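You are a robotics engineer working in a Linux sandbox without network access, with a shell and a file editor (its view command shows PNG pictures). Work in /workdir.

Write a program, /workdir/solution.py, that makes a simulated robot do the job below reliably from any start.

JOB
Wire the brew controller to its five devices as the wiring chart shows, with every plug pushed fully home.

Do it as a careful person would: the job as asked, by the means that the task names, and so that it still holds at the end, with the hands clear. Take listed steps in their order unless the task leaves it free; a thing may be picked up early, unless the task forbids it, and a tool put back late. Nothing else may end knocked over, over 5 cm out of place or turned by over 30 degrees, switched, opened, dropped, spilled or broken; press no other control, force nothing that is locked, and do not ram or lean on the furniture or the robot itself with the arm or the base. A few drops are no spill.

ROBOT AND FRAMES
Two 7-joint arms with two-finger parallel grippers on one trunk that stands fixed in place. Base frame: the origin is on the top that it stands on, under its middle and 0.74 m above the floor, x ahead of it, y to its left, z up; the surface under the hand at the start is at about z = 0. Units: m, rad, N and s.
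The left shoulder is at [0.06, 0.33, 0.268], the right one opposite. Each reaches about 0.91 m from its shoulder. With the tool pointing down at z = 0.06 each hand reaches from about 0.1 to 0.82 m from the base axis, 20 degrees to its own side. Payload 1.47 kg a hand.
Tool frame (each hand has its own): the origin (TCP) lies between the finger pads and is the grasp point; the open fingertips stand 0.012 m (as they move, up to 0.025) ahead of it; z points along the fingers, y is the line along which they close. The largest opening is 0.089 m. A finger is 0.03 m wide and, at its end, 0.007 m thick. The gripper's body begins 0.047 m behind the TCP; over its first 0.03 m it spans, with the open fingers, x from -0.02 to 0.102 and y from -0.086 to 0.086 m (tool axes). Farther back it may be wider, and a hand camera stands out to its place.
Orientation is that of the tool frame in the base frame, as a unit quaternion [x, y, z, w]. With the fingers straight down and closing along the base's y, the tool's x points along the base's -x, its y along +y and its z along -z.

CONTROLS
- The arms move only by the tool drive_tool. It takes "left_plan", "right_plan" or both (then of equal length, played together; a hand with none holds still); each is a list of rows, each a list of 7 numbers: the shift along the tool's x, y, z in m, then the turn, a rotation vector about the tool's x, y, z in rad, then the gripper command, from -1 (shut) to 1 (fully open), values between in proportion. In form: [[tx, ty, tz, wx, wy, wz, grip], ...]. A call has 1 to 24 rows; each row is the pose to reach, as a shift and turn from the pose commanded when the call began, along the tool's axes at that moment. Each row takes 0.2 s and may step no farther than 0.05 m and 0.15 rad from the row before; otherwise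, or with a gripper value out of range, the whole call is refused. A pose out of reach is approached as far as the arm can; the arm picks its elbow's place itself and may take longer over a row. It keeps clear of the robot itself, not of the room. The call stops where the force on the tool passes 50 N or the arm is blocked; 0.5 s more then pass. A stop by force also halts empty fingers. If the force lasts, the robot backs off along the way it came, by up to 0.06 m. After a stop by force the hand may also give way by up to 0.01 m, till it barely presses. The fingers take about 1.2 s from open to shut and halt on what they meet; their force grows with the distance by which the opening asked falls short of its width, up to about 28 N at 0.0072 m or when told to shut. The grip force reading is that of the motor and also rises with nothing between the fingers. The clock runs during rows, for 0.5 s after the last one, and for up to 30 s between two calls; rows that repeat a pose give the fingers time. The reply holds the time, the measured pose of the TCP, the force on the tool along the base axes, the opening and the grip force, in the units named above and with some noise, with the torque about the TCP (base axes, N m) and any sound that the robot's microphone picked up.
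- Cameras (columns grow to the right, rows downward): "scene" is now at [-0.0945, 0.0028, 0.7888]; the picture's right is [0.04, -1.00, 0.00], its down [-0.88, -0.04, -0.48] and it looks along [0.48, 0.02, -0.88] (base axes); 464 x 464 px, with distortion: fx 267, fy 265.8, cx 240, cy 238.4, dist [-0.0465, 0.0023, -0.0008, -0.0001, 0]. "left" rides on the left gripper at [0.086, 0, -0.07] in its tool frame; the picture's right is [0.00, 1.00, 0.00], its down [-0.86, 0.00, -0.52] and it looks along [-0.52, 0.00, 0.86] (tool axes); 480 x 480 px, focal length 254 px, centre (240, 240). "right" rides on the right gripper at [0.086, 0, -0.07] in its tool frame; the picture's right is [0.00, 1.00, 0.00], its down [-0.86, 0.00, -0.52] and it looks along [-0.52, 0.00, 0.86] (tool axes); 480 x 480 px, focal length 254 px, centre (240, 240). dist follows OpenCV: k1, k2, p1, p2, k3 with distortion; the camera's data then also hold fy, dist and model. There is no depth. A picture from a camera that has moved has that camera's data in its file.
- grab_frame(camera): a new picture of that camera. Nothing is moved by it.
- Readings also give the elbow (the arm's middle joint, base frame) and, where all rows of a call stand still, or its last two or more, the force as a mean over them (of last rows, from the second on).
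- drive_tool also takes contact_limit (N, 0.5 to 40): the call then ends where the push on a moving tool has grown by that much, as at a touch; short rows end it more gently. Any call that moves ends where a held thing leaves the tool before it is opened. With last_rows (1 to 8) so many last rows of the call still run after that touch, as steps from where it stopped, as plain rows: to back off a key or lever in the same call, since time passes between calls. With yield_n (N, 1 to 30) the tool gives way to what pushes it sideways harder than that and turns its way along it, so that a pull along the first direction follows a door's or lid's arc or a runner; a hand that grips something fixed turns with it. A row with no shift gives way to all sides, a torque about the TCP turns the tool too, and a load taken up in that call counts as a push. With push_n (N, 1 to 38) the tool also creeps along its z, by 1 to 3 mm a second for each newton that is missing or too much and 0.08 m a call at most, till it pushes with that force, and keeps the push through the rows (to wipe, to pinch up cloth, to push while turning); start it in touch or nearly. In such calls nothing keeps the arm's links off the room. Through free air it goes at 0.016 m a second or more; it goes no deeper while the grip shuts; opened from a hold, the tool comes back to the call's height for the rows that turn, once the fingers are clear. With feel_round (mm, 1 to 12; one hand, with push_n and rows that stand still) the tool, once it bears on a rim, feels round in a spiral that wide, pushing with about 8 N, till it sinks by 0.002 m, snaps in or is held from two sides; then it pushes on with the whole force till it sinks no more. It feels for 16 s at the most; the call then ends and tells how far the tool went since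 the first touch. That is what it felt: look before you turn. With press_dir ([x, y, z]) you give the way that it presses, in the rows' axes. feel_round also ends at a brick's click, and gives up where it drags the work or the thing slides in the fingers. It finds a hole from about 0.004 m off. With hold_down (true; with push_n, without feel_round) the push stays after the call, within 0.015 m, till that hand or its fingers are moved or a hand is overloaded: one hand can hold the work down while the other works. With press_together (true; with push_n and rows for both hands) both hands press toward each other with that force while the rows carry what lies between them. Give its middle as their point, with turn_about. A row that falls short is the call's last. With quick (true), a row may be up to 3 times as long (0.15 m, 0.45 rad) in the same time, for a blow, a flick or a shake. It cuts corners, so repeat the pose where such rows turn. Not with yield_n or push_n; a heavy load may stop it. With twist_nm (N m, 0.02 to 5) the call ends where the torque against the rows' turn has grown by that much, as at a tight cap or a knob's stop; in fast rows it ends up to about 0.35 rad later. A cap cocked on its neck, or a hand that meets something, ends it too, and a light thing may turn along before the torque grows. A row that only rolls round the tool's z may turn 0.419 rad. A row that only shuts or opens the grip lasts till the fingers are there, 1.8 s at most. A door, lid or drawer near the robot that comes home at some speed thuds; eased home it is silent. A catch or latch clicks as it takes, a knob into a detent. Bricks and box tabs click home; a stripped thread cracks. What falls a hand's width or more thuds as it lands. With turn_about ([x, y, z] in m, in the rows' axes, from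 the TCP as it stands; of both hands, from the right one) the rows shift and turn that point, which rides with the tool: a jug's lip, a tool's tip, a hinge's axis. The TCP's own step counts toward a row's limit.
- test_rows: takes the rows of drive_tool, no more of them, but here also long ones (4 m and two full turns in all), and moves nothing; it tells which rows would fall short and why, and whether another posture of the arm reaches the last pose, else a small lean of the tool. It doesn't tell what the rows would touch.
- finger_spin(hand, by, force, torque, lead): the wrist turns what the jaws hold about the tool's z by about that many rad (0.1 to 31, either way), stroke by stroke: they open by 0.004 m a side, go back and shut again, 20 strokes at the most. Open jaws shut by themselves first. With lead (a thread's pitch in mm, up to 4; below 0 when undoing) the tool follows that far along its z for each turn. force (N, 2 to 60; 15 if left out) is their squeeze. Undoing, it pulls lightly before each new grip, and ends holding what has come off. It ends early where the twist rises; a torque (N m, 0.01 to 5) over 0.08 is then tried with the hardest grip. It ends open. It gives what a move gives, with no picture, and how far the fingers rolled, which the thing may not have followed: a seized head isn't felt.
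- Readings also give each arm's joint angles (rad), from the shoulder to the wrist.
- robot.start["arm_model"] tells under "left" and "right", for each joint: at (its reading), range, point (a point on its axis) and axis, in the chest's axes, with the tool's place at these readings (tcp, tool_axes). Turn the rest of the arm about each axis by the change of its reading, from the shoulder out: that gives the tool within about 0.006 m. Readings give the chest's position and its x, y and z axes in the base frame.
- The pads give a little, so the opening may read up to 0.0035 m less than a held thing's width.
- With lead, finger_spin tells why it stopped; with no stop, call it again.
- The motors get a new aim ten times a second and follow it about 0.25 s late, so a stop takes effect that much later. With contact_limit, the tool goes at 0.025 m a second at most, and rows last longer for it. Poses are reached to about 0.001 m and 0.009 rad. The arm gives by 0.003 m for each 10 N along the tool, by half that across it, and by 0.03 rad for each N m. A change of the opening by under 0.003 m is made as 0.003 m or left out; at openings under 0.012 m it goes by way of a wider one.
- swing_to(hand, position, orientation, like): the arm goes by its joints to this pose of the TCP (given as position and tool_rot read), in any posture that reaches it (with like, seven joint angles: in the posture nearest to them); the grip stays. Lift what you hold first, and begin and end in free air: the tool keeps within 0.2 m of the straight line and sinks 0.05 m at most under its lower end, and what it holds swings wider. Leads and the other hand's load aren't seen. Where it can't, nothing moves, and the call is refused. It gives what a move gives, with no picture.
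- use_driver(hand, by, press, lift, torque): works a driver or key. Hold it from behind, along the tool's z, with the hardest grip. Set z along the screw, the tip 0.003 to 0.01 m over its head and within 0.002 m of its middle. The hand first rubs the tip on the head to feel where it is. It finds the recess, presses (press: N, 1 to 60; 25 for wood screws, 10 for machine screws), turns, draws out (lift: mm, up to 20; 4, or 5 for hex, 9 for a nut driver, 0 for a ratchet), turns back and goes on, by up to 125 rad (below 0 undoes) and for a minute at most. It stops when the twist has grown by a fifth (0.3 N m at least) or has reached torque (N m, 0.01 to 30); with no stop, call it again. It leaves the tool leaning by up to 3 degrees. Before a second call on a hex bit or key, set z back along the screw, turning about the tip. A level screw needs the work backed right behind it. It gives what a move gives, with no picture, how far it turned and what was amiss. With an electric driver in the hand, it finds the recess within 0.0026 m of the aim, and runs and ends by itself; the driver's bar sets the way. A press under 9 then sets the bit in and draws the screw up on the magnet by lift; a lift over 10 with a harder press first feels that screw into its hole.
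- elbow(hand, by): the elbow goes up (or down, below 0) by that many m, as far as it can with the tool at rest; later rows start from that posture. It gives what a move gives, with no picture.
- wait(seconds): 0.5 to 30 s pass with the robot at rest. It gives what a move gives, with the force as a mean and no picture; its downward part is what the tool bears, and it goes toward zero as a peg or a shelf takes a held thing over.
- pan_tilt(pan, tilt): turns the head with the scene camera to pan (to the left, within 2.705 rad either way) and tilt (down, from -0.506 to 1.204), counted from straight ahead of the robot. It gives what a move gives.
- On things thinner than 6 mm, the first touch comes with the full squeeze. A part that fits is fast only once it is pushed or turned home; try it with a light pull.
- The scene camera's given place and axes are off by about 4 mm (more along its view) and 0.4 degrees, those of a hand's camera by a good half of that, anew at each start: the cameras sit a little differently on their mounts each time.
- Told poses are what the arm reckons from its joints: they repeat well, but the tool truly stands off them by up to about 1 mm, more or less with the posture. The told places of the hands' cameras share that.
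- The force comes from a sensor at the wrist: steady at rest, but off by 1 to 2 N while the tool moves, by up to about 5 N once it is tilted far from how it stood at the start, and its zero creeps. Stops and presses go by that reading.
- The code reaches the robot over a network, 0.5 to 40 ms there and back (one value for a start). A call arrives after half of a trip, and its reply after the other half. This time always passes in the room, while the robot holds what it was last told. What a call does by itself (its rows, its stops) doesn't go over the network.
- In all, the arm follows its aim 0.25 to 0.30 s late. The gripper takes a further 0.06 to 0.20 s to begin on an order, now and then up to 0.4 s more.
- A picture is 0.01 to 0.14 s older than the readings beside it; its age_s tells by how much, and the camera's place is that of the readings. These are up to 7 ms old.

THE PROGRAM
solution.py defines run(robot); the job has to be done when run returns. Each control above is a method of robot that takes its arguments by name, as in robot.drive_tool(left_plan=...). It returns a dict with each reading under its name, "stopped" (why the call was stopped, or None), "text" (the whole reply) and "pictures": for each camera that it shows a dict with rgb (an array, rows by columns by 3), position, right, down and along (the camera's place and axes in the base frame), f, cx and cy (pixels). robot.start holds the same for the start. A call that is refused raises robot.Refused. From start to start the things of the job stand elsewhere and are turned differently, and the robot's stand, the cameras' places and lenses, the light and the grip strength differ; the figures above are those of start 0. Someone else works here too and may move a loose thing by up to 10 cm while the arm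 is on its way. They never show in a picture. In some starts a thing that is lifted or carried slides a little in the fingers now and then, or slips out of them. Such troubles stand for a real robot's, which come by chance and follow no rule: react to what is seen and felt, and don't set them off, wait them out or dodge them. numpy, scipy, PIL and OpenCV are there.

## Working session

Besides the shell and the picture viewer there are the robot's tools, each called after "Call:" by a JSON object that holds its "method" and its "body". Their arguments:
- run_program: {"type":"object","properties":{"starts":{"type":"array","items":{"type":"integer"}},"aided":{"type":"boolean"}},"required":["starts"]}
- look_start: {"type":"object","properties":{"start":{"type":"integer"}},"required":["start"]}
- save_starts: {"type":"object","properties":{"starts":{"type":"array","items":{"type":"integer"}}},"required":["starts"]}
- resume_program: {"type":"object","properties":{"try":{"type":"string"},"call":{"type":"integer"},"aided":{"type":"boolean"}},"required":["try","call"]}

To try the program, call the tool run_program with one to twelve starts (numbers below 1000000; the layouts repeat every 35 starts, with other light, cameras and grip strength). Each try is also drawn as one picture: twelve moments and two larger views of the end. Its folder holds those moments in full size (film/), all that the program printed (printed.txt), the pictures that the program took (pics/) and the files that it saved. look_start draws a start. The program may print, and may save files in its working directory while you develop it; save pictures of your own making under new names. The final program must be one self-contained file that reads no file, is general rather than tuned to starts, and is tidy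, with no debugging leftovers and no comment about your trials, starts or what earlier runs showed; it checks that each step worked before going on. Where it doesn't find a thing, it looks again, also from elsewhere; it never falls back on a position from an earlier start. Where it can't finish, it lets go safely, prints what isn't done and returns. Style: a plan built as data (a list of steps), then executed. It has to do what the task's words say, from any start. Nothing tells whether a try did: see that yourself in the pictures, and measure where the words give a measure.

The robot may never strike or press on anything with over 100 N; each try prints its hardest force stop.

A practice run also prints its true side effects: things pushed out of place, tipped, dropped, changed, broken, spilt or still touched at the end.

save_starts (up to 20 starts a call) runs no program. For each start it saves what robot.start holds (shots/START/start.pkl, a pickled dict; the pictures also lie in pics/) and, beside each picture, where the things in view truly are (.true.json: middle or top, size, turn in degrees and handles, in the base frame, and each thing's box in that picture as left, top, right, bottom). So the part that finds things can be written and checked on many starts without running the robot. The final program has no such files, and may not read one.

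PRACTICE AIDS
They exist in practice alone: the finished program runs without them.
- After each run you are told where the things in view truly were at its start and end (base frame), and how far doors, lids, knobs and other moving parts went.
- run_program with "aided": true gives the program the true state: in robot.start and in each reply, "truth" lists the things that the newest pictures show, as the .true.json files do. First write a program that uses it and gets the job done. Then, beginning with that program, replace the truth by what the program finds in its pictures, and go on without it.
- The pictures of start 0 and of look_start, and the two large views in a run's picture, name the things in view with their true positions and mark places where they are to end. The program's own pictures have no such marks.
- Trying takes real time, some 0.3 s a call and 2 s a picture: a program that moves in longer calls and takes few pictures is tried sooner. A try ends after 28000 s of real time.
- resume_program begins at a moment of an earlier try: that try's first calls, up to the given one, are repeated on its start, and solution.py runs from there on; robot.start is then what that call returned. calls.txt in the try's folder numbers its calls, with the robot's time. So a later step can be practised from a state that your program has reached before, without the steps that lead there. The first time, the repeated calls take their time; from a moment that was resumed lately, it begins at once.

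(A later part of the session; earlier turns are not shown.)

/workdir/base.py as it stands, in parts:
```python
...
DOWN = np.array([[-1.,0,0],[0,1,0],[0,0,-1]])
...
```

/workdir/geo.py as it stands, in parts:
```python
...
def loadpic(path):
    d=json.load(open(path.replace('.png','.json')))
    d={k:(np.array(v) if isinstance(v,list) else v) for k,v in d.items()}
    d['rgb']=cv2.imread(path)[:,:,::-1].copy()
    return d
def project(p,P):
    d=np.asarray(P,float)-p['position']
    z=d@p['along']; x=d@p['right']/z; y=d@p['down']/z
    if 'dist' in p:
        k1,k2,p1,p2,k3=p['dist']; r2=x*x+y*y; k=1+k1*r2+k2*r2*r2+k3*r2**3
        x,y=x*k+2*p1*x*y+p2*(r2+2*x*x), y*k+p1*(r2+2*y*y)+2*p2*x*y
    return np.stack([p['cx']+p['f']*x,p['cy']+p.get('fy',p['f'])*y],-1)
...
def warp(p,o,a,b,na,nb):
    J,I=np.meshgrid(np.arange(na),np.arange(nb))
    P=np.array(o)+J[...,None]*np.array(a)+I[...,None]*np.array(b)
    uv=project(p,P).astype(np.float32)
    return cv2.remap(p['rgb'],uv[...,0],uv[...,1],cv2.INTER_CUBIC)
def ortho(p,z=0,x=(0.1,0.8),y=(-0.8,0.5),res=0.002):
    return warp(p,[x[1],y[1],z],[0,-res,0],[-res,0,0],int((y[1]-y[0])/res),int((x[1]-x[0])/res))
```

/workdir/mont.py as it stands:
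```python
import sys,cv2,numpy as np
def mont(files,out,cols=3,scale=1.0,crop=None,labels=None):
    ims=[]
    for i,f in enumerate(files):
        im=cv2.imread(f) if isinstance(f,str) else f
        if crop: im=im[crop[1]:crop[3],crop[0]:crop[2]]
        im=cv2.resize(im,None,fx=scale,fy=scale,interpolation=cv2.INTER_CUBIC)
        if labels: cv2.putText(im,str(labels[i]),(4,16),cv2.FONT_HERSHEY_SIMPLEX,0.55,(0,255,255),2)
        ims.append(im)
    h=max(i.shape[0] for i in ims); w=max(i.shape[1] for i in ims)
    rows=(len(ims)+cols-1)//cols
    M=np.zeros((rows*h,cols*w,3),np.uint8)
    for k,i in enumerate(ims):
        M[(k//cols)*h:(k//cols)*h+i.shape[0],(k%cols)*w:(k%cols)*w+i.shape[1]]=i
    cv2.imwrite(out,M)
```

View /workdir/tmp/b.png

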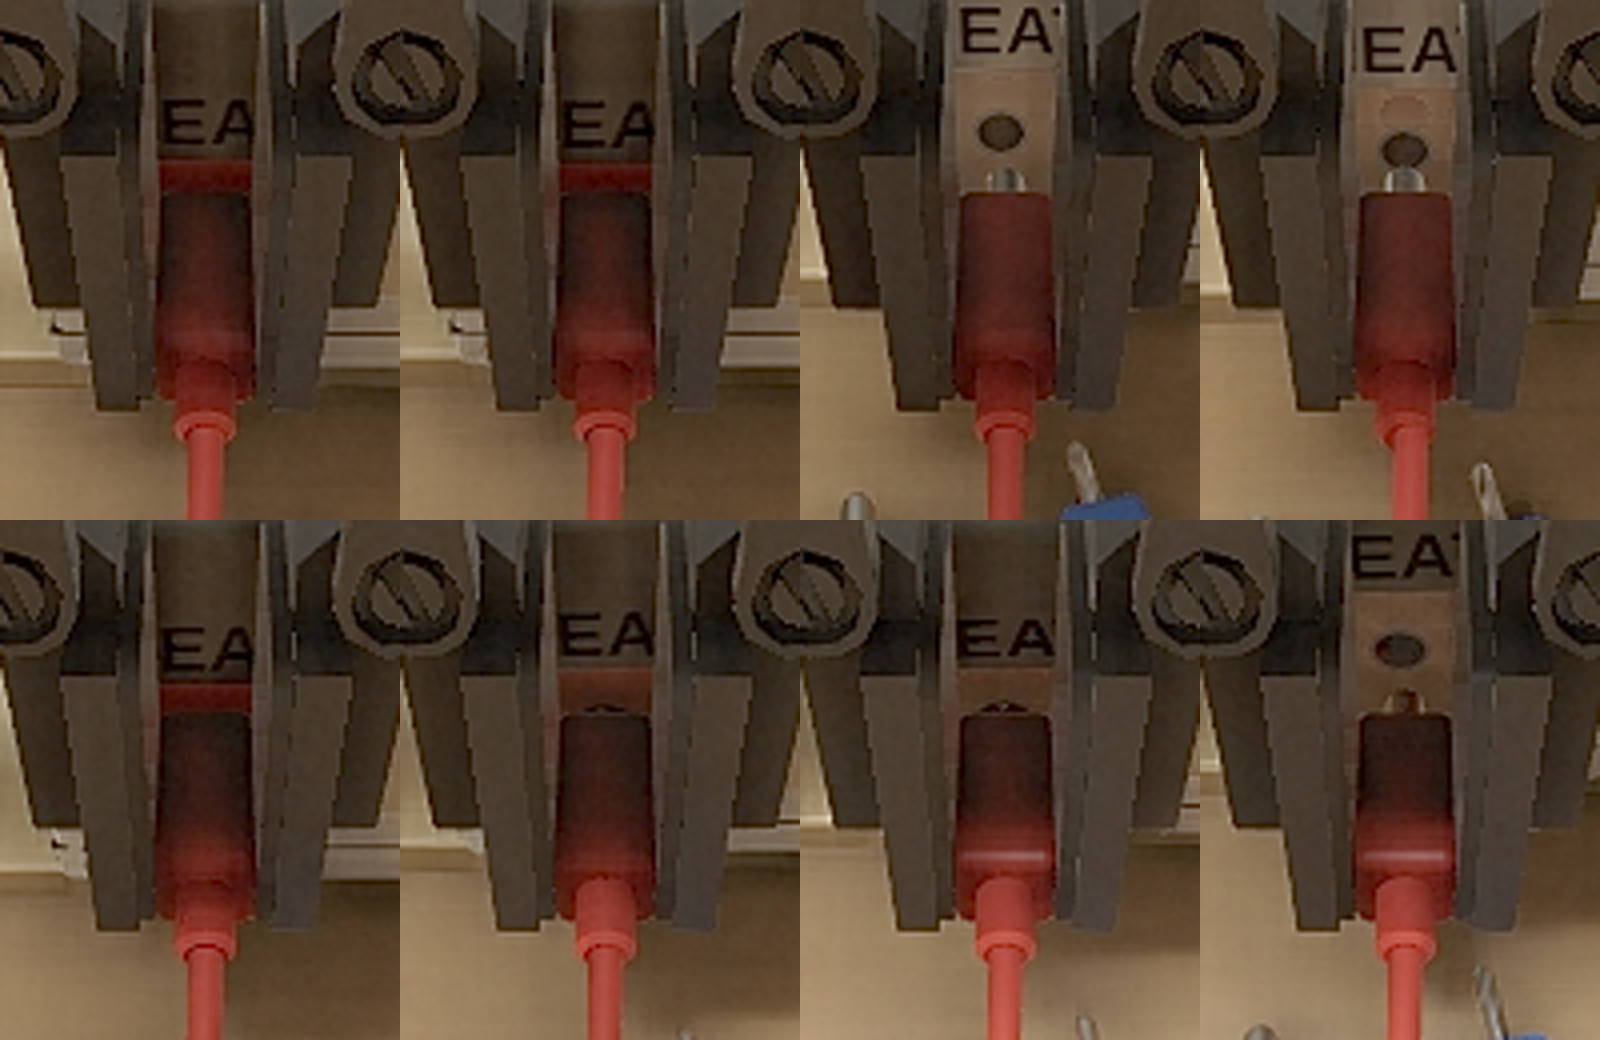

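```bash
cd /workdir; cat > kin.py <<'E'
import numpy as np, pickle
from scipy.spatial.transform import Rotation as Rot
from base import tool_axes, DOWN
def spin(axis,a):
    x,y,z=axis; K=np.array([[0,-z,y],[z,0,-x],[-y,x,0]])
    return np.eye(3)+np.sin(a)*K+(1-np.cos(a))*K@K
class Kin:
    def __init__(s,start,name):
        m=start['arm_model'][name]; c=np.array(start['chest position'])
        s.q0=np.array(m['at']); s.pt=np.array(m['point'])+c; s.ax=np.array(m['axis']); s.ax/=np.linalg.norm(s.ax,axis=1)[:,None]
        s.tcp=np.array(m['tcp'])+c; s.R0=np.array(m['tool_axes']).T; s.lim=np.array(m['range'])
    def fk(s,q):
        R=np.eye(3); t=np.zeros(3); P=[];A=[]
        for i in range(7):
            P.append(R@s.pt[i]+t); A.append(R@s.ax[i])
            Q=spin(s.ax[i],q[i]-s.q0[i]); t=t+R@(s.pt[i]-Q@s.pt[i]); R=R@Q
        return R@s.tcp+t,R@s.R0,np.array(P),np.array(A)
    def step(s,q,p,R,W=np.ones(7),it=4):
        q=q.copy()
        for _ in range(it):
            t,Rt,P,A=s.fk(q)
            e=np.r_[p-t,Rot.from_matrix(R@Rt.T).as_rotvec()]
            J=np.vstack([np.cross(A,t-P).T,A.T])
            q+=W*(J.T@np.linalg.solve((J*W)@J.T+1e-5*np.eye(6),e))
        return q
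E
cat > t4.py <<'E'
from kin import *; from geo import *; from mont import *
st=pickle.load(open('shots/12/start.pkl','rb')); K=Kin(st,'right')
q=np.array([-0.014, -0.344, 0.356, 2.45, 0.138, 1.021, -2.89]); p=K.fk(q)[0]; print(p)
for t in ([0.4,-0.2,0.1],[0.3,-0.2,0.1],[0.3,-0.3,0.1],[0.3,-0.3,0.05],[0.4,-0.3,0.05],[0.4,-0.1,0.05],[0.4,-0.3,0.1],[0.4,-0.25,0.2]):
    t=np.array(t)
    for k in range(1,21): q=K.step(q,p+(t-p)*k/20,DOWN)
    p=t; print(np.round(q,3),np.round(K.fk(q)[2][3],3))
q=np.array([0.881,-0.492,-0.464,2.224,-0.223,1.37,-2.632]); t,R,P,A=K.fk(q); print('contact',P[3],A[3],P[4],A[4])
q=np.array([0.853, -0.515, -0.466, 2.388, -0.293, 1.164, -2.602]); t,R,P,A=K.fk(q); print('contact',P[3],A[3],P[4],A[4])
for i in range(20):
    st=pickle.load(open(f'shots/{i}/start.pkl','rb')); K=Kin(st,'right'); t,R,P,A=K.fk(np.array(st['right_joint angles']))
    print(i,np.round(st['right_joint angles'],2),np.round(P[3],3),np.round(A[3],2),np.round((P[3]-0.09*A[3])[1],3), [ (c,round(p['f']),'dist' in p) for c,p in st['pictures'].items()])
E
python3 t4.py
cat base.py > solution.py; cat >> solution.py <<'E'

def run(robot):
    for pan,tilt in ((-1.2,0.45),(-1.0,1.1),(-0.5,0.3),(1.0,0.6),(-1.9,1.0)):
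        robot.pan_tilt(pan=pan,tilt=tilt); robot.grab_frame(camera='scene')
E
```

```text
[ 0.40021352 -0.19986886  0.1996869 ]
[-0.03  -0.144  0.401  2.598  0.089  0.679 -2.844] [ 0.066 -0.31   0.565]
[ 0.135 -0.509  0.411  2.888  0.291  0.748 -2.859] [-0.043 -0.323  0.547]
[-0.033 -0.638  0.193  2.989  0.162  0.788 -3.133] [-0.073 -0.316  0.534]
[-0.035 -0.419  0.216  3.04   0.177  0.518 -3.133] [-0.012 -0.316  0.557]
[-0.138 -0.055  0.23   2.709  0.027  0.486 -3.073] [ 0.096 -0.323  0.563]
[ 0.13   0.154  0.453  2.464 -0.13   0.543 -2.451] [ 0.148 -0.295  0.55 ]
[-0.113 -0.213  0.207  2.674  0.07   0.677 -3.106] [ 0.05  -0.318  0.565]
[-0.049 -0.391  0.261  2.497  0.115  1.027 -3.008] [-0.004 -0.313  0.558]
contact [ 0.01637363 -0.41985981  0.54843832] [-0.43885979  0.87332952  0.21141813] [ 0.3306635  -0.26329939  0.55407507] [ 0.85518879  0.47813658 -0.20009385]
contact [ 0.00969628 -0.42353453  0.54611016] [-0.4158057   0.88211494  0.22131167] [ 0.32063817 -0.26614268  0.50293607] [ 0.8177638   0.46909383 -0.33348663]
0 [ 1.04 -0.5  -0.4   2.17 -0.19  1.44 -2.43] [ 0.029 -0.424  0.549] [-0.63  0.76  0.18] -0.492 [('scene', 267, True), ('right', 254, False), ('left', 254, False)]
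1 [ 0.75 -0.23 -0.08  2.1  -0.02  1.27 -2.46] [ 0.051 -0.344  0.565] [-0.62  0.78  0.02] -0.414 [('scene', 251, True), ('right', 254, False), ('left', 254, False)]
2 [ 1.17 -0.65 -0.66  2.15 -0.38  1.53 -2.51] [ 0.033 -0.474  0.527] [-0.54  0.76  0.37] -0.543 [('scene', 219, True), ('right', 254, False), ('left', 254, False)]
3 [ 0.62 -0.37 -0.04  2.13 -0.01  1.38 -2.55] [ 0.015 -0.364  0.56 ] [-0.55  0.83  0.01] -0.439 [('scene', 226, True), ('right', 254, False), ('left', 254, False)]
4 [ 0.82 -0.63 -0.45  2.2  -0.26  1.53 -2.68] [-0.016 -0.445  0.532] [-0.42  0.87  0.26] -0.523 [('scene', 211, True), ('right', 254, False), ('left', 254, False)]
5 [ 0.64 -0.22  0.03  1.97  0.    1.38 -2.48] [ 0.05  -0.336  0.565] [-0.62  0.79 -0.01] -0.407 [('scene', 227, True), ('right', 254, False), ('left', 254, False)]
6 [ 1.05 -0.35 -0.58  2.15 -0.2   1.29 -2.58] [ 0.055 -0.397  0.558] [-0.47  0.86  0.19] -0.474 [('scene', 220, True), ('right', 254, False), ('left', 254, False)]
7 [ 0.95 -0.34 -0.29  1.93 -0.09  1.54 -2.46] [ 0.043 -0.379  0.561] [-0.63  0.77  0.09] -0.449 [('scene', 242, True), ('right', 254, False), ('left', 254, False)]
8 [ 0.94 -0.23 -0.46  2.13 -0.11  1.22 -2.61] [ 0.067 -0.36   0.564] [-0.47  0.88  0.1 ] -0.439 [('scene', 234, True), ('right', 254, False), ('left', 254, False)]
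9 [ 1.08 -0.77 -0.42  2.17 -0.29  1.69 -2.41] [-0.002 -0.49   0.512] [-0.67  0.69  0.28] -0.552 [('scene', 224, True), ('right', 254, False), ('left', 254, False)]
10 [ 0.66 -0.2   0.02  2.04  0.    1.3  -2.46] [ 0.055 -0.332  0.566] [-0.63  0.78 -0.  ] -0.402 [('scene', 245, True), ('right', 254, False), ('left', 254, False)]
11 [ 1.36 -0.61 -0.78  2.11 -0.42  1.5  -2.43] [ 0.068 -0.472  0.53 ] [-0.58  0.71  0.4 ] -0.536 [('scene', 220, True), ('right', 254, False), ('left', 254, False)]
12 [ 0.96 -0.41 -0.52  2.15 -0.2   1.35 -2.62] [ 0.038 -0.407  0.555] [-0.46  0.87  0.2 ] -0.485 [('scene', 256, True), ('right', 254, False), ('left', 254, False)]
13 [ 1.46 -0.32 -0.88  2.07 -0.25  1.29 -2.47] [ 0.093 -0.394  0.557] [-0.55  0.8   0.24] -0.466 [('scene', 249, True), ('right', 254, False), ('left', 254, False)]
14 [ 0.79 -0.34 -0.16  2.14 -0.05  1.33 -2.49] [ 0.031 -0.371  0.562] [-0.6   0.8   0.05] -0.443 [('scene', 210, True), ('right', 254, False), ('left', 254, False)]
15 [ 0.95 -0.5  -0.32  2.05 -0.15  1.57 -2.48] [ 0.017 -0.419  0.549] [-0.61  0.78  0.15] -0.488 [('scene', 230, True), ('right', 254, False), ('left', 254, False)]
16 [ 1.07 -0.4  -0.4   2.1  -0.16  1.42 -2.41] [ 0.044 -0.402  0.556] [-0.64  0.75  0.15] -0.47 [('scene', 211, True), ('right', 254, False), ('left', 254, False)]
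17 [ 1.12 -0.63 -0.65  2.22 -0.36  1.46 -2.52] [ 0.029 -0.469  0.529] [-0.51  0.79  0.36] -0.54 [('scene', 221, True), ('right', 254, False), ('left', 254, False)]
18 [ 1.09 -0.69 -0.44  2.2  -0.27  1.58 -2.4 ] [ 0.011 -0.473  0.525] [-0.65  0.71  0.27] -0.536 [('scene', 220, True), ('right', 254, False), ('left', 254, False)]
19 [ 0.82 -0.52 -0.24  2.08 -0.12  1.57 -2.53] [ 0.001 -0.412  0.548] [-0.57  0.81  0.12] -0.485 [('scene', 245, True), ('right', 254, False), ('left', 254, False)]
```

Call:
{"method": "run_program", "body": {"starts": [12], "aided": true}}

```text
start 12: the program ran to its end; ended at 10 s after 10 calls; force stops 0; side effects: none; picture: runs/008_start12/film.png
truly, at the start (base frame, m): red lead middle [0.29, 0.157, 0.003]; red plug middle [0.416, 0.199, 0.007], turned -87.0 degrees; red plug middle [0.421, 0.131, 0.007], turned -87.0 degrees; black lead middle [0.273, 0.127, 0.003]; black plug middle [0.401, 0.164, 0.007], turned -89.0 degrees; black plug middle [0.402, 0.096, 0.007], turned -89.0 degrees; blue lead middle [0.29, -0.005, 0.003]; blue plug middle [0.41, 0.057, 0.007], turned -77.0 degrees; blue plug middle [0.426, -0.009, 0.007], turned -77.0 degrees; white lead middle [0.173, -0.009, 0.004]; white plug middle [0.308, -0.022, 0.009], turned -109.0 degrees; white plug middle [0.28, -0.078, 0.007], turned -107.0 degrees; yellow lead middle [0.19, -0.234, 0.003]; yellow plug middle [0.324, -0.237, 0.007], turned -106.0 degrees; yellow plug middle [0.306, -0.302, 0.007], turned -106.0 degrees; wiring chart middle [0.676, -0.006, 0.133], turned -91.0 degrees
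truly, at the end (base frame, m): red lead middle [0.29, 0.157, 0.003]; red plug middle [0.416, 0.199, 0.007], turned -87.0 degrees; red plug middle [0.421, 0.131, 0.007], turned -87.0 degrees; black lead middle [0.273, 0.127, 0.003]; black plug middle [0.401, 0.164, 0.007], turned -89.0 degrees; black plug middle [0.402, 0.096, 0.007], turned -89.0 degrees; blue lead middle [0.29, -0.005, 0.003]; blue plug middle [0.41, 0.057, 0.007], turned -77.0 degrees; blue plug middle [0.426, -0.009, 0.007], turned -77.0 degrees; white lead middle [0.173, -0.009, 0.004]; white plug middle [0.308, -0.022, 0.009], turned -109.0 degrees; white plug middle [0.28, -0.078, 0.007], turned -107.0 degrees; yellow lead middle [0.19, -0.234, 0.003]; yellow plug middle [0.324, -0.237, 0.007], turned -106.0 degrees; yellow plug middle [0.306, -0.302, 0.007], turned -106.0 degrees; wiring chart middle [0.676, -0.006, 0.133], turned -91.0 degrees
```

```bash
cd /workdir; cat > t5.py <<'E'
from kin import *; from geo import *; from mont import *
import glob
st=pickle.load(open('shots/12/start.pkl','rb')); K=Kin(st,'right')
t,R,P,A=K.fk(np.array(st['right_joint angles']))
ims=[]
for f in sorted(glob.glob('runs/008_start12/pics/0*_scene.png'))[1:]:
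    p=loadpic(f); im=cv2.resize(p['rgb'][:,:,::-1],None,fx=1.3,fy=1.3)
    def pt(X,c,r=2):
        if (X-p['position'])@p['along']>0.1:
            u=project(p,X)*1.3
            if np.abs(u).max()<2000: cv2.circle(im,(int(u[0]),int(u[1])),r,c,-1)
    for i in (1,3,5):
        for s in (-0.15,-0.1,-0.05,0,0.05,0.1): pt(P[i]+A[i]*s,(0,0,255) if s else (0,255,0),3)
    for x in np.arange(-0.2,0.9,0.05):
        for y in (-0.55,-0.6): pt(np.array([x,y,-0.74]),(255,0,0))
    for z in np.arange(0,1,0.05):
        for y in (-0.55,-0.6): pt(np.array([0.82,y,z]),(255,0,0))
    ims.append(im)
mont(ims,'tmp/b.png',3)
E
python3 t5.py
```

```text
(no output)
```

View /workdir/tmp/b.png

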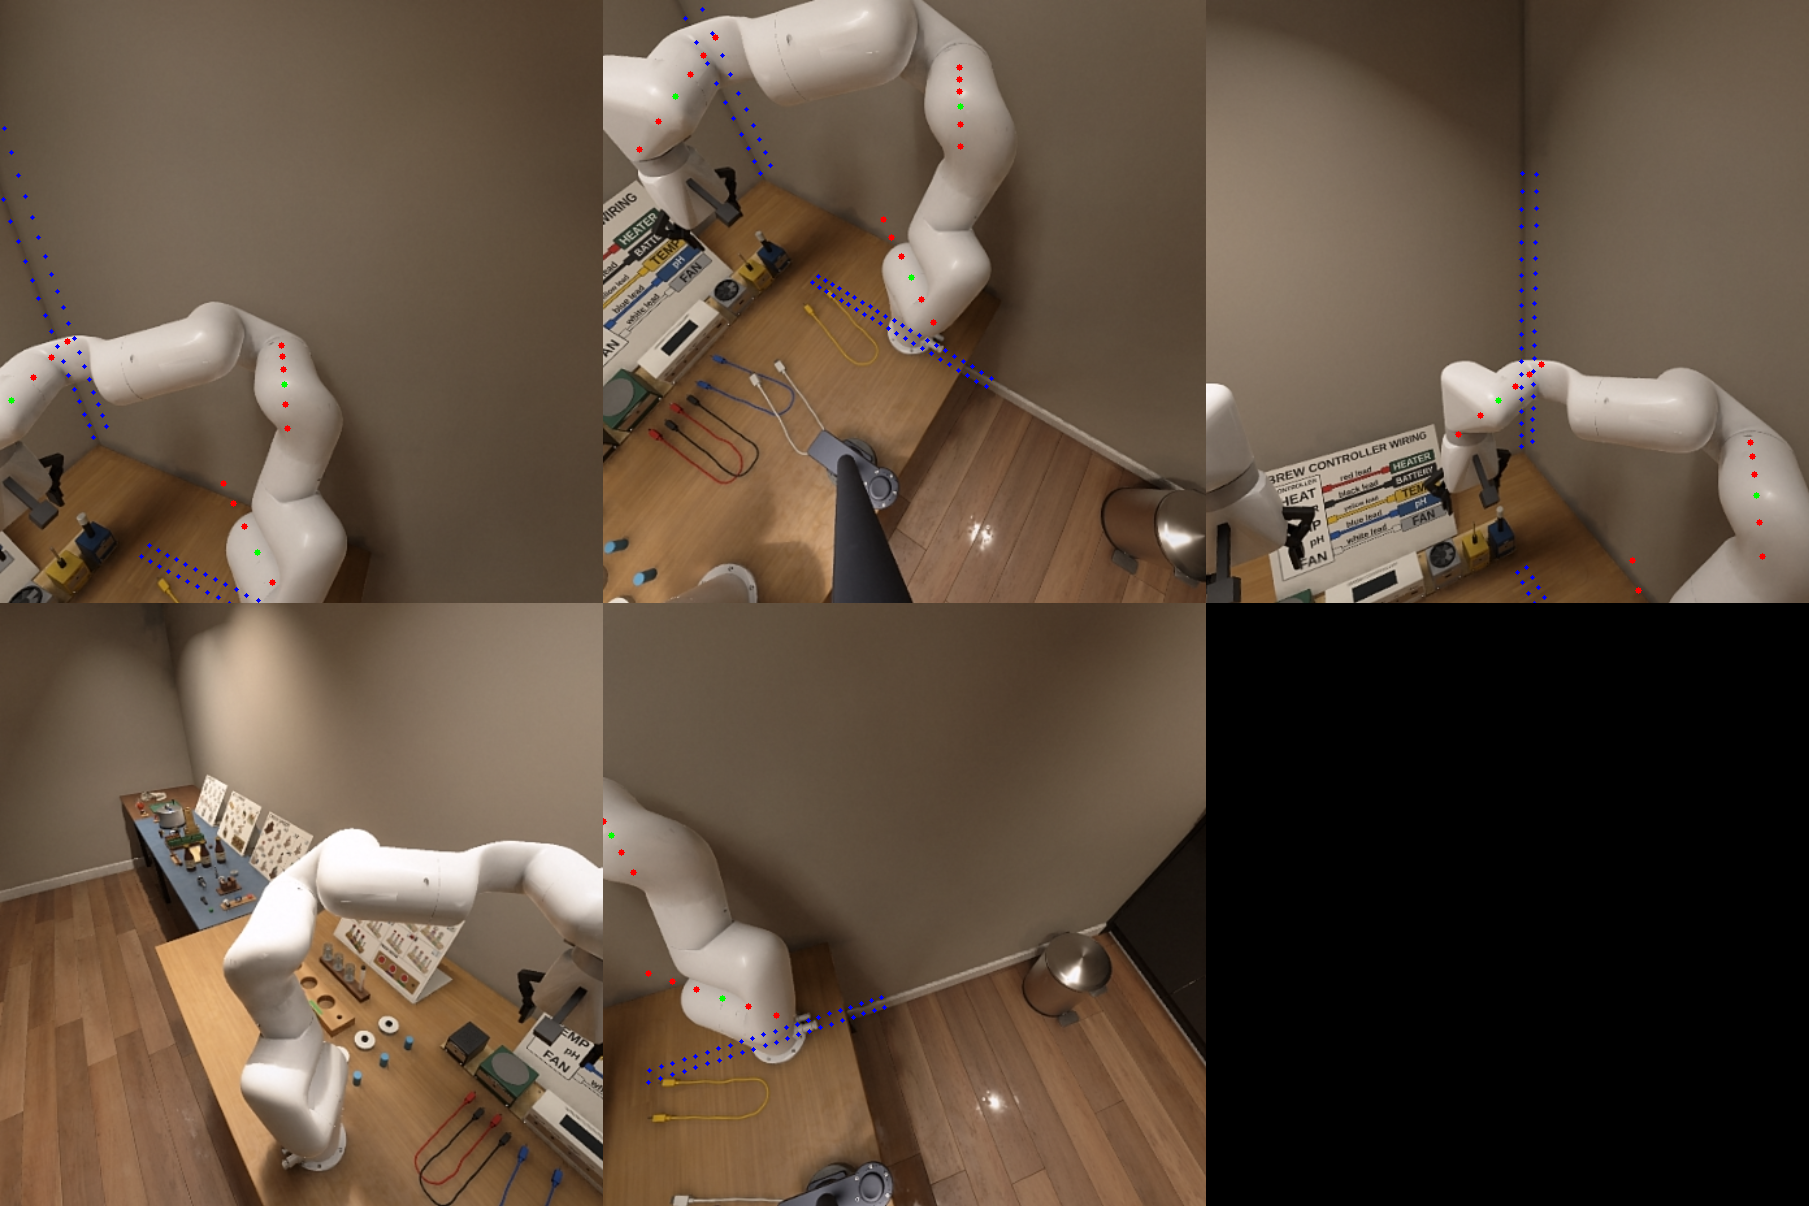

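```bash
cd /workdir; cat > t6.py <<'E'
from geo import *; from mont import *
ims=[]
def grid(im,y0,res,x0,vert):
    for y in np.arange(-0.36,0.36,0.02):
        c=int(round((y0-y)/res)); cv2.line(im,(c,0),(c,8),(0,255,0),1); cv2.putText(im,'%d'%round(y*100),(c-8,20),0,0.35,(0,255,255))
    for x in vert:
        r=int(round((x0-x)/res)); cv2.line(im,(0,r),(im.shape[1],r),(0,255,0),1); cv2.putText(im,'%d'%round(x*100),(0,r),0,0.35,(0,255,255))
for n,z in (('000_left',0.064),('000_right',0.064),('000_left',0.076)):
    p=loadpic(f'shots/12/pics/{n}.png'); o=ortho(p,z,(0.44,0.60),(-0.38,0.36),0.0004)[:,:,::-1].copy()
    grid(o,0.36,0.0004,0.60,[0.466,0.5,0.55]); ims.append(o)
p=loadpic('runs/003_start12/pics/014_right.png')
o=warp(p,[0.466,0.36,0.16],[0,-0.0004,0],[0,0,-0.0004],1850,400)[:,:,::-1].copy(); grid(o,0.36,0.0004,0.16,[0.0,0.04,0.08]); ims.append(o)
mont(ims,'tmp/b.png',1)
E
python3 t6.py
```

```text
(no output)
```

View /workdir/tmp/b.png

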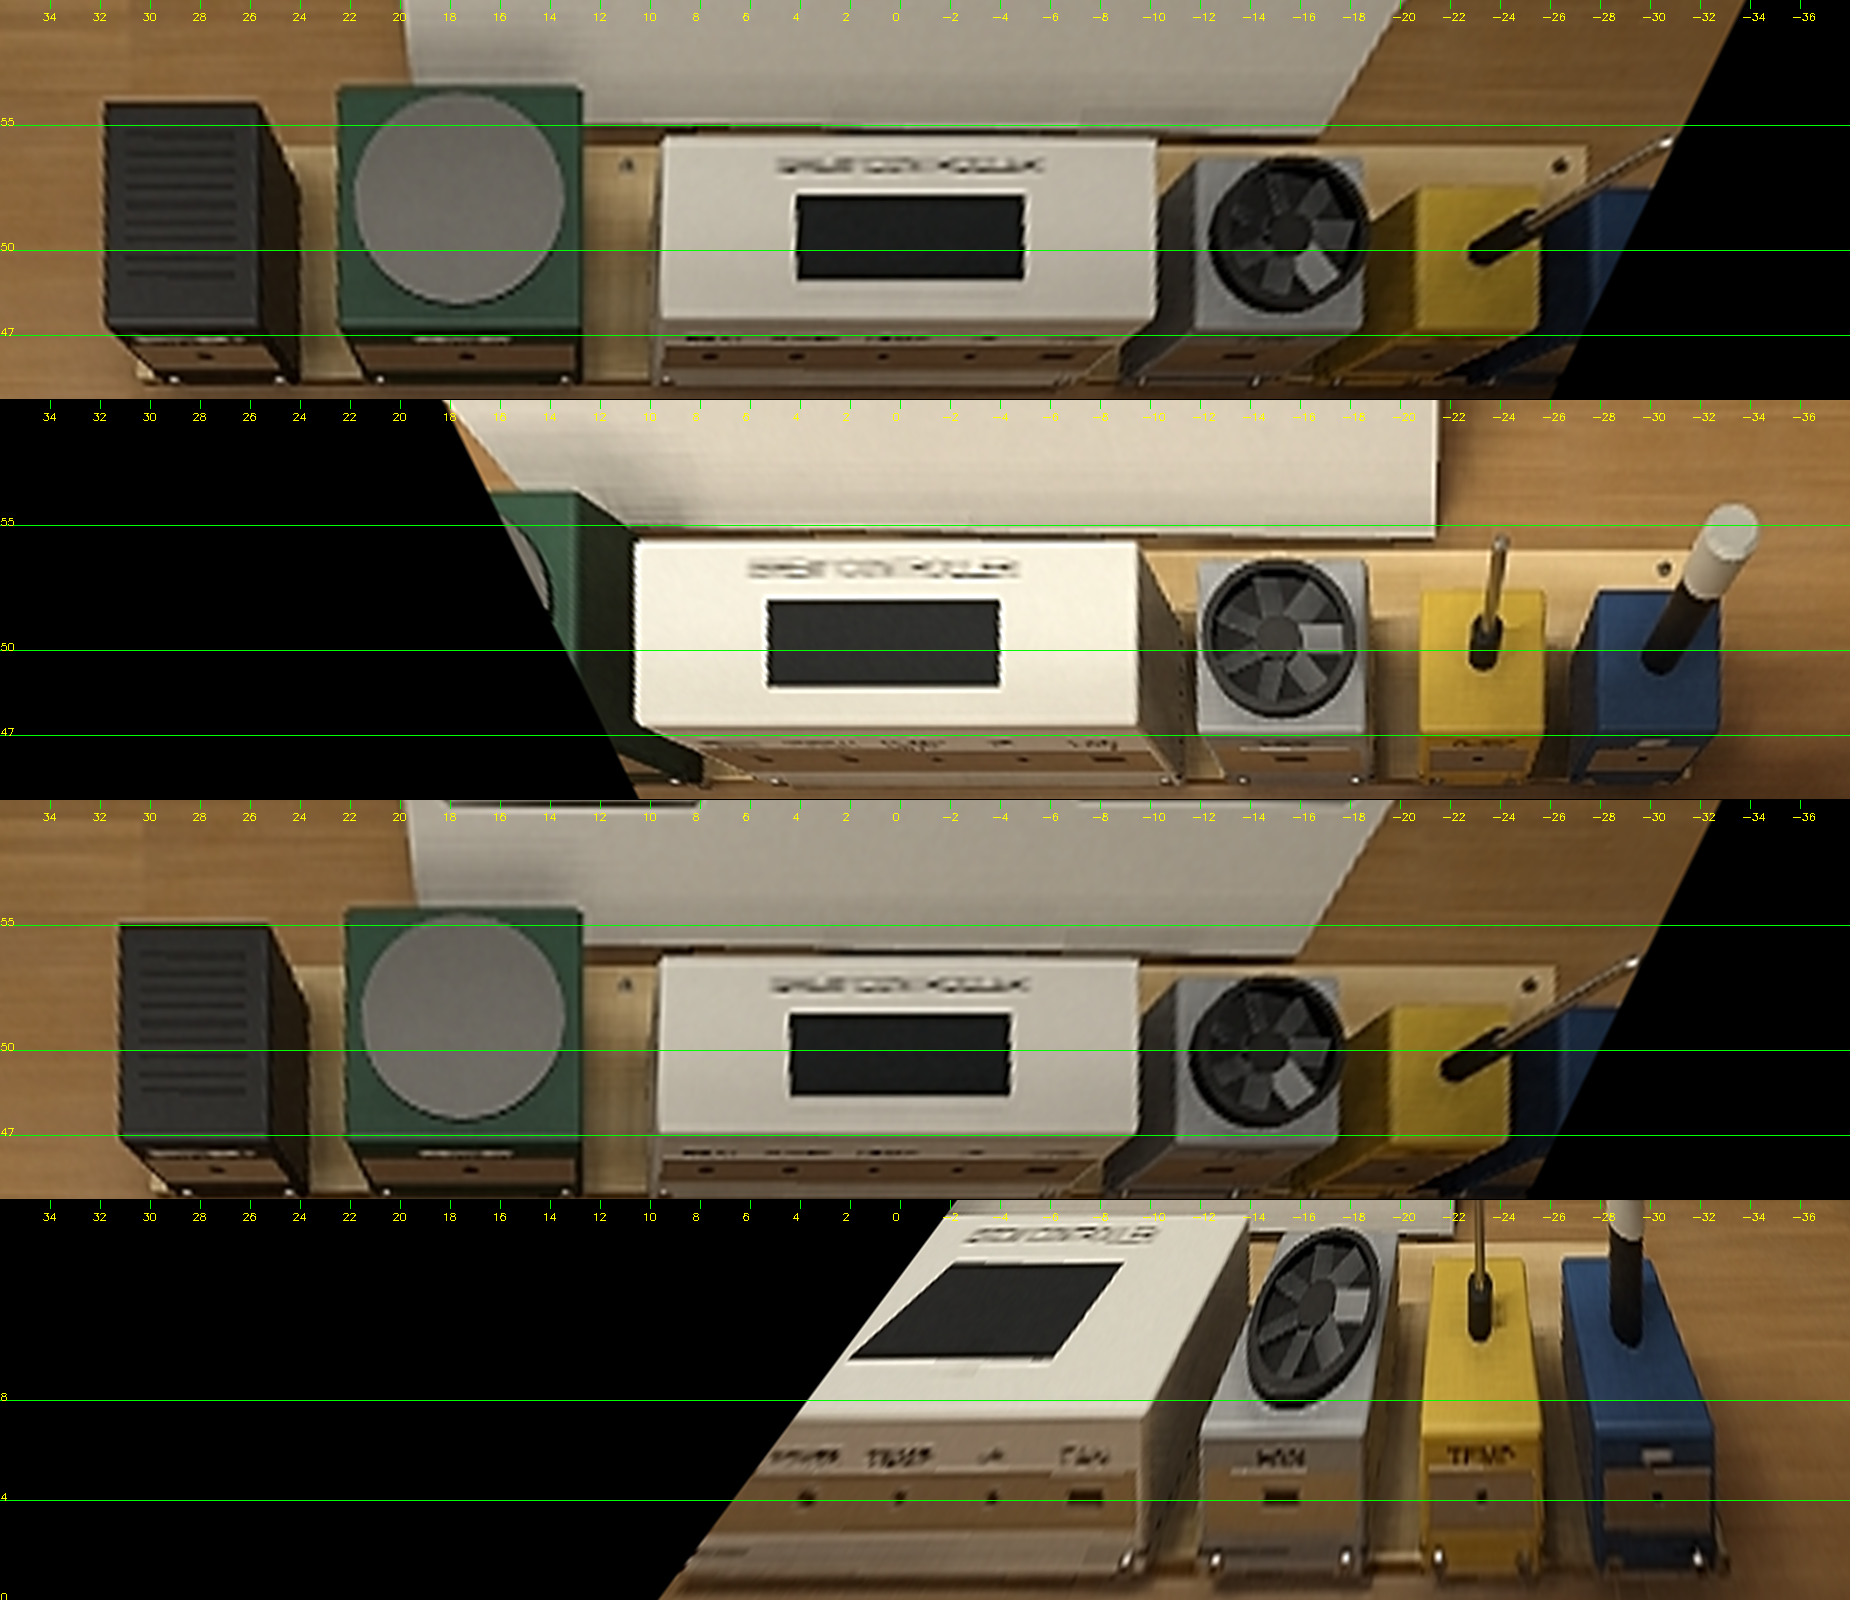

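```bash
mkdir -p /workdir/parts; cd /workdir; df -h . | tail -1; cat > parts/10_geometry.py <<'E'
# ---------------------------------------------------------------- geometry

DOWN = np.diag([-1.0, 1.0, -1.0])
UP = np.array([0.0, 0.0, 1.0])


def unit(v):
    return v / np.linalg.norm(v)


def wrap(angle):
    return (angle + np.pi) % (2 * np.pi) - np.pi


def turn(axis, angle):
    x, y, z = axis
    k = np.array([[0, -z, y], [z, 0, -x], [-y, x, 0]])
    return np.eye(3) + np.sin(angle) * k + (1 - np.cos(angle)) * k @ k


def rotvec(rot):
    return Rotation.from_matrix(rot).as_rotvec()


def heading(yaw=0.0, pitch=0.0, roll=0.0):
    """Axes (ahead, left, up) of a thing turned by yaw, with its nose raised by pitch."""
    return turn(UP, yaw) @ turn((0, 1, 0), -pitch) @ turn((1, 0, 0), roll)


@dataclass
class Pose:
    p: np.ndarray
    rot: np.ndarray

    def __matmul__(self, other):
        return Pose(self.at(other.p), self.rot @ other.rot)

    def at(self, points):
        return self.p + np.asarray(points, float) @ self.rot.T

    def local(self, points):
        return (np.asarray(points, float) - self.p) @ self.rot

    def inverse(self):
        return Pose(-self.p @ self.rot, self.rot.T)

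    def shifted(self, by):
        return Pose(self.p + by, self.rot)

    def at_height(self, z):
        return Pose(np.array([self.p[0], self.p[1], z]), self.rot)

    def towards(self, other, share):
        swing = Rotation.from_rotvec(share * rotvec(self.rot.T @ other.rot)).as_matrix()
        return Pose(self.p + share * (other.p - self.p), self.rot @ swing)

    def distance(self, other):
        return np.linalg.norm(other.p - self.p), np.linalg.norm(rotvec(self.rot.T @ other.rot))

    @property
    def yaw(self):
        return np.arctan2(-self.rot[0, 1], self.rot[1, 1])


def placed(x, y, z, yaw=0.0, pitch=0.0, roll=0.0):
    return Pose(np.array([x, y, z], float), heading(yaw, pitch, roll))


def hand_at(x, y, z, yaw=0.0, pitch=0.0):
    """Tool pose with the fingers down and the camera behind them, looking along yaw."""
    return Pose(np.array([x, y, z], float), heading(yaw, pitch) @ DOWN)


class View:
    """One picture with the place of its camera; `mount` corrects the told place."""

    def __init__(self, picture, tool=None, mount=None):
        self.rgb = np.ascontiguousarray(picture["rgb"], np.float32)
        axes = np.array([picture[k] for k in ("right", "down", "along")], float).T
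        self.told = Pose(np.array(picture["position"], float), Rotation.from_matrix(axes).as_matrix())
        self.focal = np.array([picture["f"], picture.get("fy", picture["f"])])
        self.centre = np.array([picture["cx"], picture["cy"]]) - 0.5
        self.dist = picture.get("dist")
        self.tool = tool
        self.remount(np.zeros(6) if mount is None else mount)

    def remount(self, mount):
        self.eye = self.told @ Pose(mount[:3], Rotation.from_rotvec(mount[3:6]).as_matrix())

    def project(self, points):
        local = self.eye.local(points)
        xy = local[..., :2] / np.maximum(local[..., 2:], 1e-3)
        if self.dist is not None:
            k1, k2, p1, p2, k3 = self.dist
            x, y = np.clip(xy[..., 0], -2, 2), np.clip(xy[..., 1], -2, 2)
            r2 = x * x + y * y
            gain = 1 + r2 * (k1 + r2 * (k2 + r2 * k3))
            xy = np.stack([x * gain + 2 * p1 * x * y + p2 * (r2 + 2 * x * x),
                           y * gain + p1 * (r2 + 2 * y * y) + 2 * p2 * x * y], -1)
        return self.centre + self.focal * xy

    def shows(self, pixels, rim=2):
        size = np.array(self.rgb.shape[1::-1])
        return np.all((pixels >= rim) & (pixels <= size - 1 - rim), -1)

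    def sample(self, pixels, image=None, method=cv2.INTER_LINEAR):
        """Values of the picture (or of a map of its size) at a 2-d array of pixels."""
        image = self.rgb if image is None else image
        return cv2.remap(image, pixels.astype(np.float32), None, method, borderMode=cv2.BORDER_REPLICATE)


def mesh(*axes):
    """All combinations of the given values, with the combination along the last axis."""
    return np.stack(np.meshgrid(*[np.atleast_1d(a) for a in axes], indexing="ij"), -1).astype(float)


def tones(rgb):
    """Log brightness, red against green and yellow against blue: shade changes only the first."""
    r, g, b = np.moveaxis(np.log(np.asarray(rgb, np.float32) + 8), -1, 0)
    return np.stack([(r + g + b) / 3, r - g, (r + g) / 2 - b], -1)


E
cat > parts/00_head.py <<'E'
"""Wires the brew controller to its five devices, one plug after the other."""
from dataclasses import dataclass
from itertools import permutations

import cv2
import numpy as np
from scipy import ndimage
from scipy.optimize import least_squares
from scipy.spatial.transform import Rotation

E
cat > parts/20_board.py <<'E'
# ---------------------------------------------------------------- finding the board

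# Patches of the board's look: x from, x to, y middle, width, height, colour.
BOARD_LOOK = [
    (0.004, 0.080, 0.285, 0.054, 0.065, (45, 40, 36)),
    (0.002, 0.008, 0.177, 0.088, 0.064, (45, 72, 52)),
    (0.004, 0.086, 0.221, 0.004, 0.064, (45, 72, 52)),
    (0.004, 0.086, 0.133, 0.004, 0.064, (45, 72, 52)),
    (0.022, 0.074, 0.177, 0.054, 0.067, (120, 112, 105)),
    (0.003, 0.012, 0.000, 0.184, 0.073, (215, 205, 190)),
    (0.014, 0.066, 0.070, 0.044, 0.073, (215, 205, 190)),
    (0.014, 0.066, -0.070, 0.044, 0.073, (215, 205, 190)),
    (0.019, 0.045, 0.000, 0.082, 0.073, (34, 34, 30)),
    (0.012, 0.054, -0.152, 0.040, 0.070, (55, 50, 45)),
    (0.003, 0.020, -0.232, 0.042, 0.065, (195, 145, 25)),
    (0.003, 0.050, -0.302, 0.042, 0.065, (35, 58, 90)),
    (-0.030, -0.015, 0.000, 0.660, 0.000, (135, 92, 50)),
    (0.020, 0.060, 0.375, 0.030, 0.000, (150, 105, 58)),
    (0.020, 0.060, -0.400, 0.030, 0.000, (150, 105, 58)),
]


def board_match(views, poses):
    """How well the board's look fits the pictures (-1 to 1), for each (x, y, yaw)."""
    points, colours = [], []
    for x0, x1, y, width, z, colour in BOARD_LOOK:
        along = np.linspace(x0, x1, 1 + int((x1 - x0) / 0.012 + 0.5))
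        across = y + np.linspace(-0.5, 0.5, 2 + int(width / 0.015)) * width
        points.append(mesh(along, across, z).reshape(-1, 3))
        colours += [colour] * len(points[-1])
    points, model = np.concatenate(points), tones(colours) * (1, 2, 1.5)
    x, y, yaw = poses.T[:, :, None]
    world = np.stack([x + np.cos(yaw) * points[:, 0] - np.sin(yaw) * points[:, 1],
                      y + np.sin(yaw) * points[:, 0] + np.cos(yaw) * points[:, 1],
                      0 * x + points[:, 2]], -1)
    total, weight = 0.0, 0.5
    for view in views:
        pixels = view.project(world)
        seen = view.shows(pixels)[..., None]
        count = seen.sum(1, keepdims=True) + 1e-6
        a, b = [(v - (v * seen).sum(1, keepdims=True) / count) * seen
                for v in (tones(view.sample(pixels)) * (1, 2, 1.5), model[None])]
        share = count[:, 0, 0] / len(points)
        total += share * (a * b).sum((1, 2)) / np.sqrt((a * a).sum((1, 2)) * (b * b).sum((1, 2)) + 1e-6)
        weight += share
    return total / weight


def find_board(views):
    """The board's frame, to a few millimetres, and the quality of the match."""
    poses = mesh(np.arange(0.3, 0.7, 0.016), np.arange(-0.32, 0.32, 0.016), np.arange(-0.24, 0.25, 0.08))
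    poses = poses.reshape(-1, 3)
    for step in (0.008, 0.003, 0.001, 0.0):
        match = np.concatenate([board_match(views, part) for part in np.array_split(poses, 1 + len(poses) // 500)])
        best = poses[match.argmax()]
        near = np.arange(-3, 4) * step
        poses = best + mesh(near, near, 4 * near).reshape(-1, 3)
    return placed(best[0], best[1], 0.0, best[2]), match.max()


E
cat > dev.py <<'E'
import glob,pickle,json,time,sys
exec(''.join(open(f).read() for f in sorted(glob.glob('/workdir/parts/*.py'))))
from mont import mont
def start(i): return pickle.load(open(f'/workdir/shots/{i}/start.pkl','rb'))
def truth(i):
    return json.load(open(f'/workdir/shots/{i}/pics/000_scene.true.json'))['things']
E
cat > t7.py <<'E'
from dev import *
for i in range(20):
    s=start(i); vs={c:View(p) for c,p in s['pictures'].items()}
    t=time.time(); b,m=find_board(vs.values()); t=time.time()-t
    o='%d %s %.1f m=%.2f t=%.1f'%(i,np.round(b.p[:2],3),np.degrees(b.yaw),m,t)
    for c in vs:
        b,m=find_board([vs[c]]); o+=' | %s %s %.1f %.2f'%(c,np.round(b.p[:2],3),np.degrees(b.yaw),m)
    print(o)
E
python3 t7.py
```

```text
/dev/vda        252G  1.5G   80G   2% /
0 [ 0.465 -0.001] -0.2 m=0.73 t=1.3 | scene [0.475 0.   ] -1.1 0.61 | right [0.464 0.002] -0.7 0.56 | left [ 0.464 -0.001] -0.5 0.56
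1 [0.514 0.051] -0.7 m=0.70 t=1.3 | scene [0.518 0.052] -0.9 0.60 | right [0.515 0.055] -0.9 0.51 | left [0.513 0.053] -1.1 0.52
2 [ 0.517 -0.052] -0.5 m=0.69 t=1.3 | scene [ 0.507 -0.045] 0.0 0.57 | right [ 0.519 -0.052] 0.0 0.55 | left [ 0.519 -0.052] -0.9 0.55
3 [0.466 0.052] -0.2 m=0.73 t=1.3 | scene [0.469 0.056] 0.2 0.61 | right [0.466 0.048] -0.9 0.55 | left [0.463 0.051] -0.7 0.49
4 [ 0.413 -0.051] -0.2 m=0.64 t=1.3 | scene [ 0.407 -0.035] -0.9 0.55 | right [ 0.413 -0.051] 0.0 0.48 | left [ 0.415 -0.052] -0.2 0.59
5 [0.515 0.055] -0.9 m=0.77 t=1.3 | scene [0.518 0.054] -0.9 0.60 | right [0.516 0.057] -1.1 0.59 | left [0.511 0.053] -0.7 0.58
6 [0.466 0.001] -0.5 m=0.72 t=1.3 | scene [0.471 0.004] -0.2 0.57 | right [0.467 0.003] 0.5 0.49 | left [0.465 0.   ] -0.7 0.59
7 [0.517 0.003] 0.5 m=0.76 t=1.3 | scene [0.516 0.006] 0.2 0.60 | right [0.518 0.004] 0.5 0.59 | left [0.518 0.003] -0.7 0.59
8 [0.513 0.051] 0.5 m=0.71 t=1.3 | scene [0.512 0.045] -0.2 0.59 | right [0.514 0.052] 0.2 0.49 | left [0.514 0.053] 0.5 0.57
9 [ 0.516 -0.098] -1.1 m=0.75 t=1.4 | scene [ 0.512 -0.098] -0.7 0.58 | right [ 0.513 -0.098] -0.2 0.58 | left [ 0.518 -0.097] -0.7 0.59
10 [0.515 0.051] -0.5 m=0.74 t=1.3 | scene [0.51  0.053] -1.1 0.60 | right [0.517 0.053] -0.9 0.56 | left [0.517 0.049] 0.5 0.58
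11 [ 0.465 -0.049] -0.5 m=0.72 t=1.3 | scene [ 0.465 -0.052] -0.2 0.57 | right [ 0.466 -0.052] 0.0 0.51 | left [ 0.465 -0.047] -1.4 0.57
12 [0.47  0.001] 0.0 m=0.74 t=1.3 | scene [0.474 0.002] -0.2 0.60 | right [0.468 0.   ] -0.5 0.50 | left [0.47 0.  ] 0.0 0.59
13 [0.465 0.001] -0.5 m=0.69 t=1.3 | scene [ 0.468 -0.007] -0.2 0.55 | right [0.464 0.002] -0.7 0.49 | left [0.467 0.004] -0.7 0.59
14 [0.515 0.053] -0.5 m=0.76 t=1.3 | scene [0.513 0.056] -0.7 0.61 | right [0.513 0.057] -0.7 0.56 | left [0.517 0.052] -0.5 0.60
15 [0.515 0.002] -1.1 m=0.73 t=1.3 | scene [0.505 0.   ] -0.7 0.59 | right [0.513 0.006] -0.7 0.59 | left [ 0.519 -0.002] -0.5 0.58
16 [0.463 0.002] -0.2 m=0.74 t=1.4 | scene [0.464 0.001] -0.5 0.57 | right [0.466 0.   ] 0.2 0.57 | left [0.463 0.001] -0.7 0.57
17 [ 0.465 -0.051] -0.5 m=0.76 t=1.4 | scene [ 0.464 -0.051] 0.0 0.59 | right [ 0.463 -0.051] 0.0 0.53 | left [ 0.466 -0.051] -0.5 0.60
18 [ 0.516 -0.049] -0.7 m=0.72 t=1.4 | scene [ 0.517 -0.046] -1.1 0.58 | right [ 0.512 -0.051] 0.0 0.54 | left [ 0.52  -0.049] -0.5 0.57
19 [0.466 0.003] -0.7 m=0.73 t=1.4 | scene [0.468 0.003] -1.1 0.60 | right [0.467 0.005] -0.7 0.55 | left [0.465 0.   ] -0.2 0.54
```

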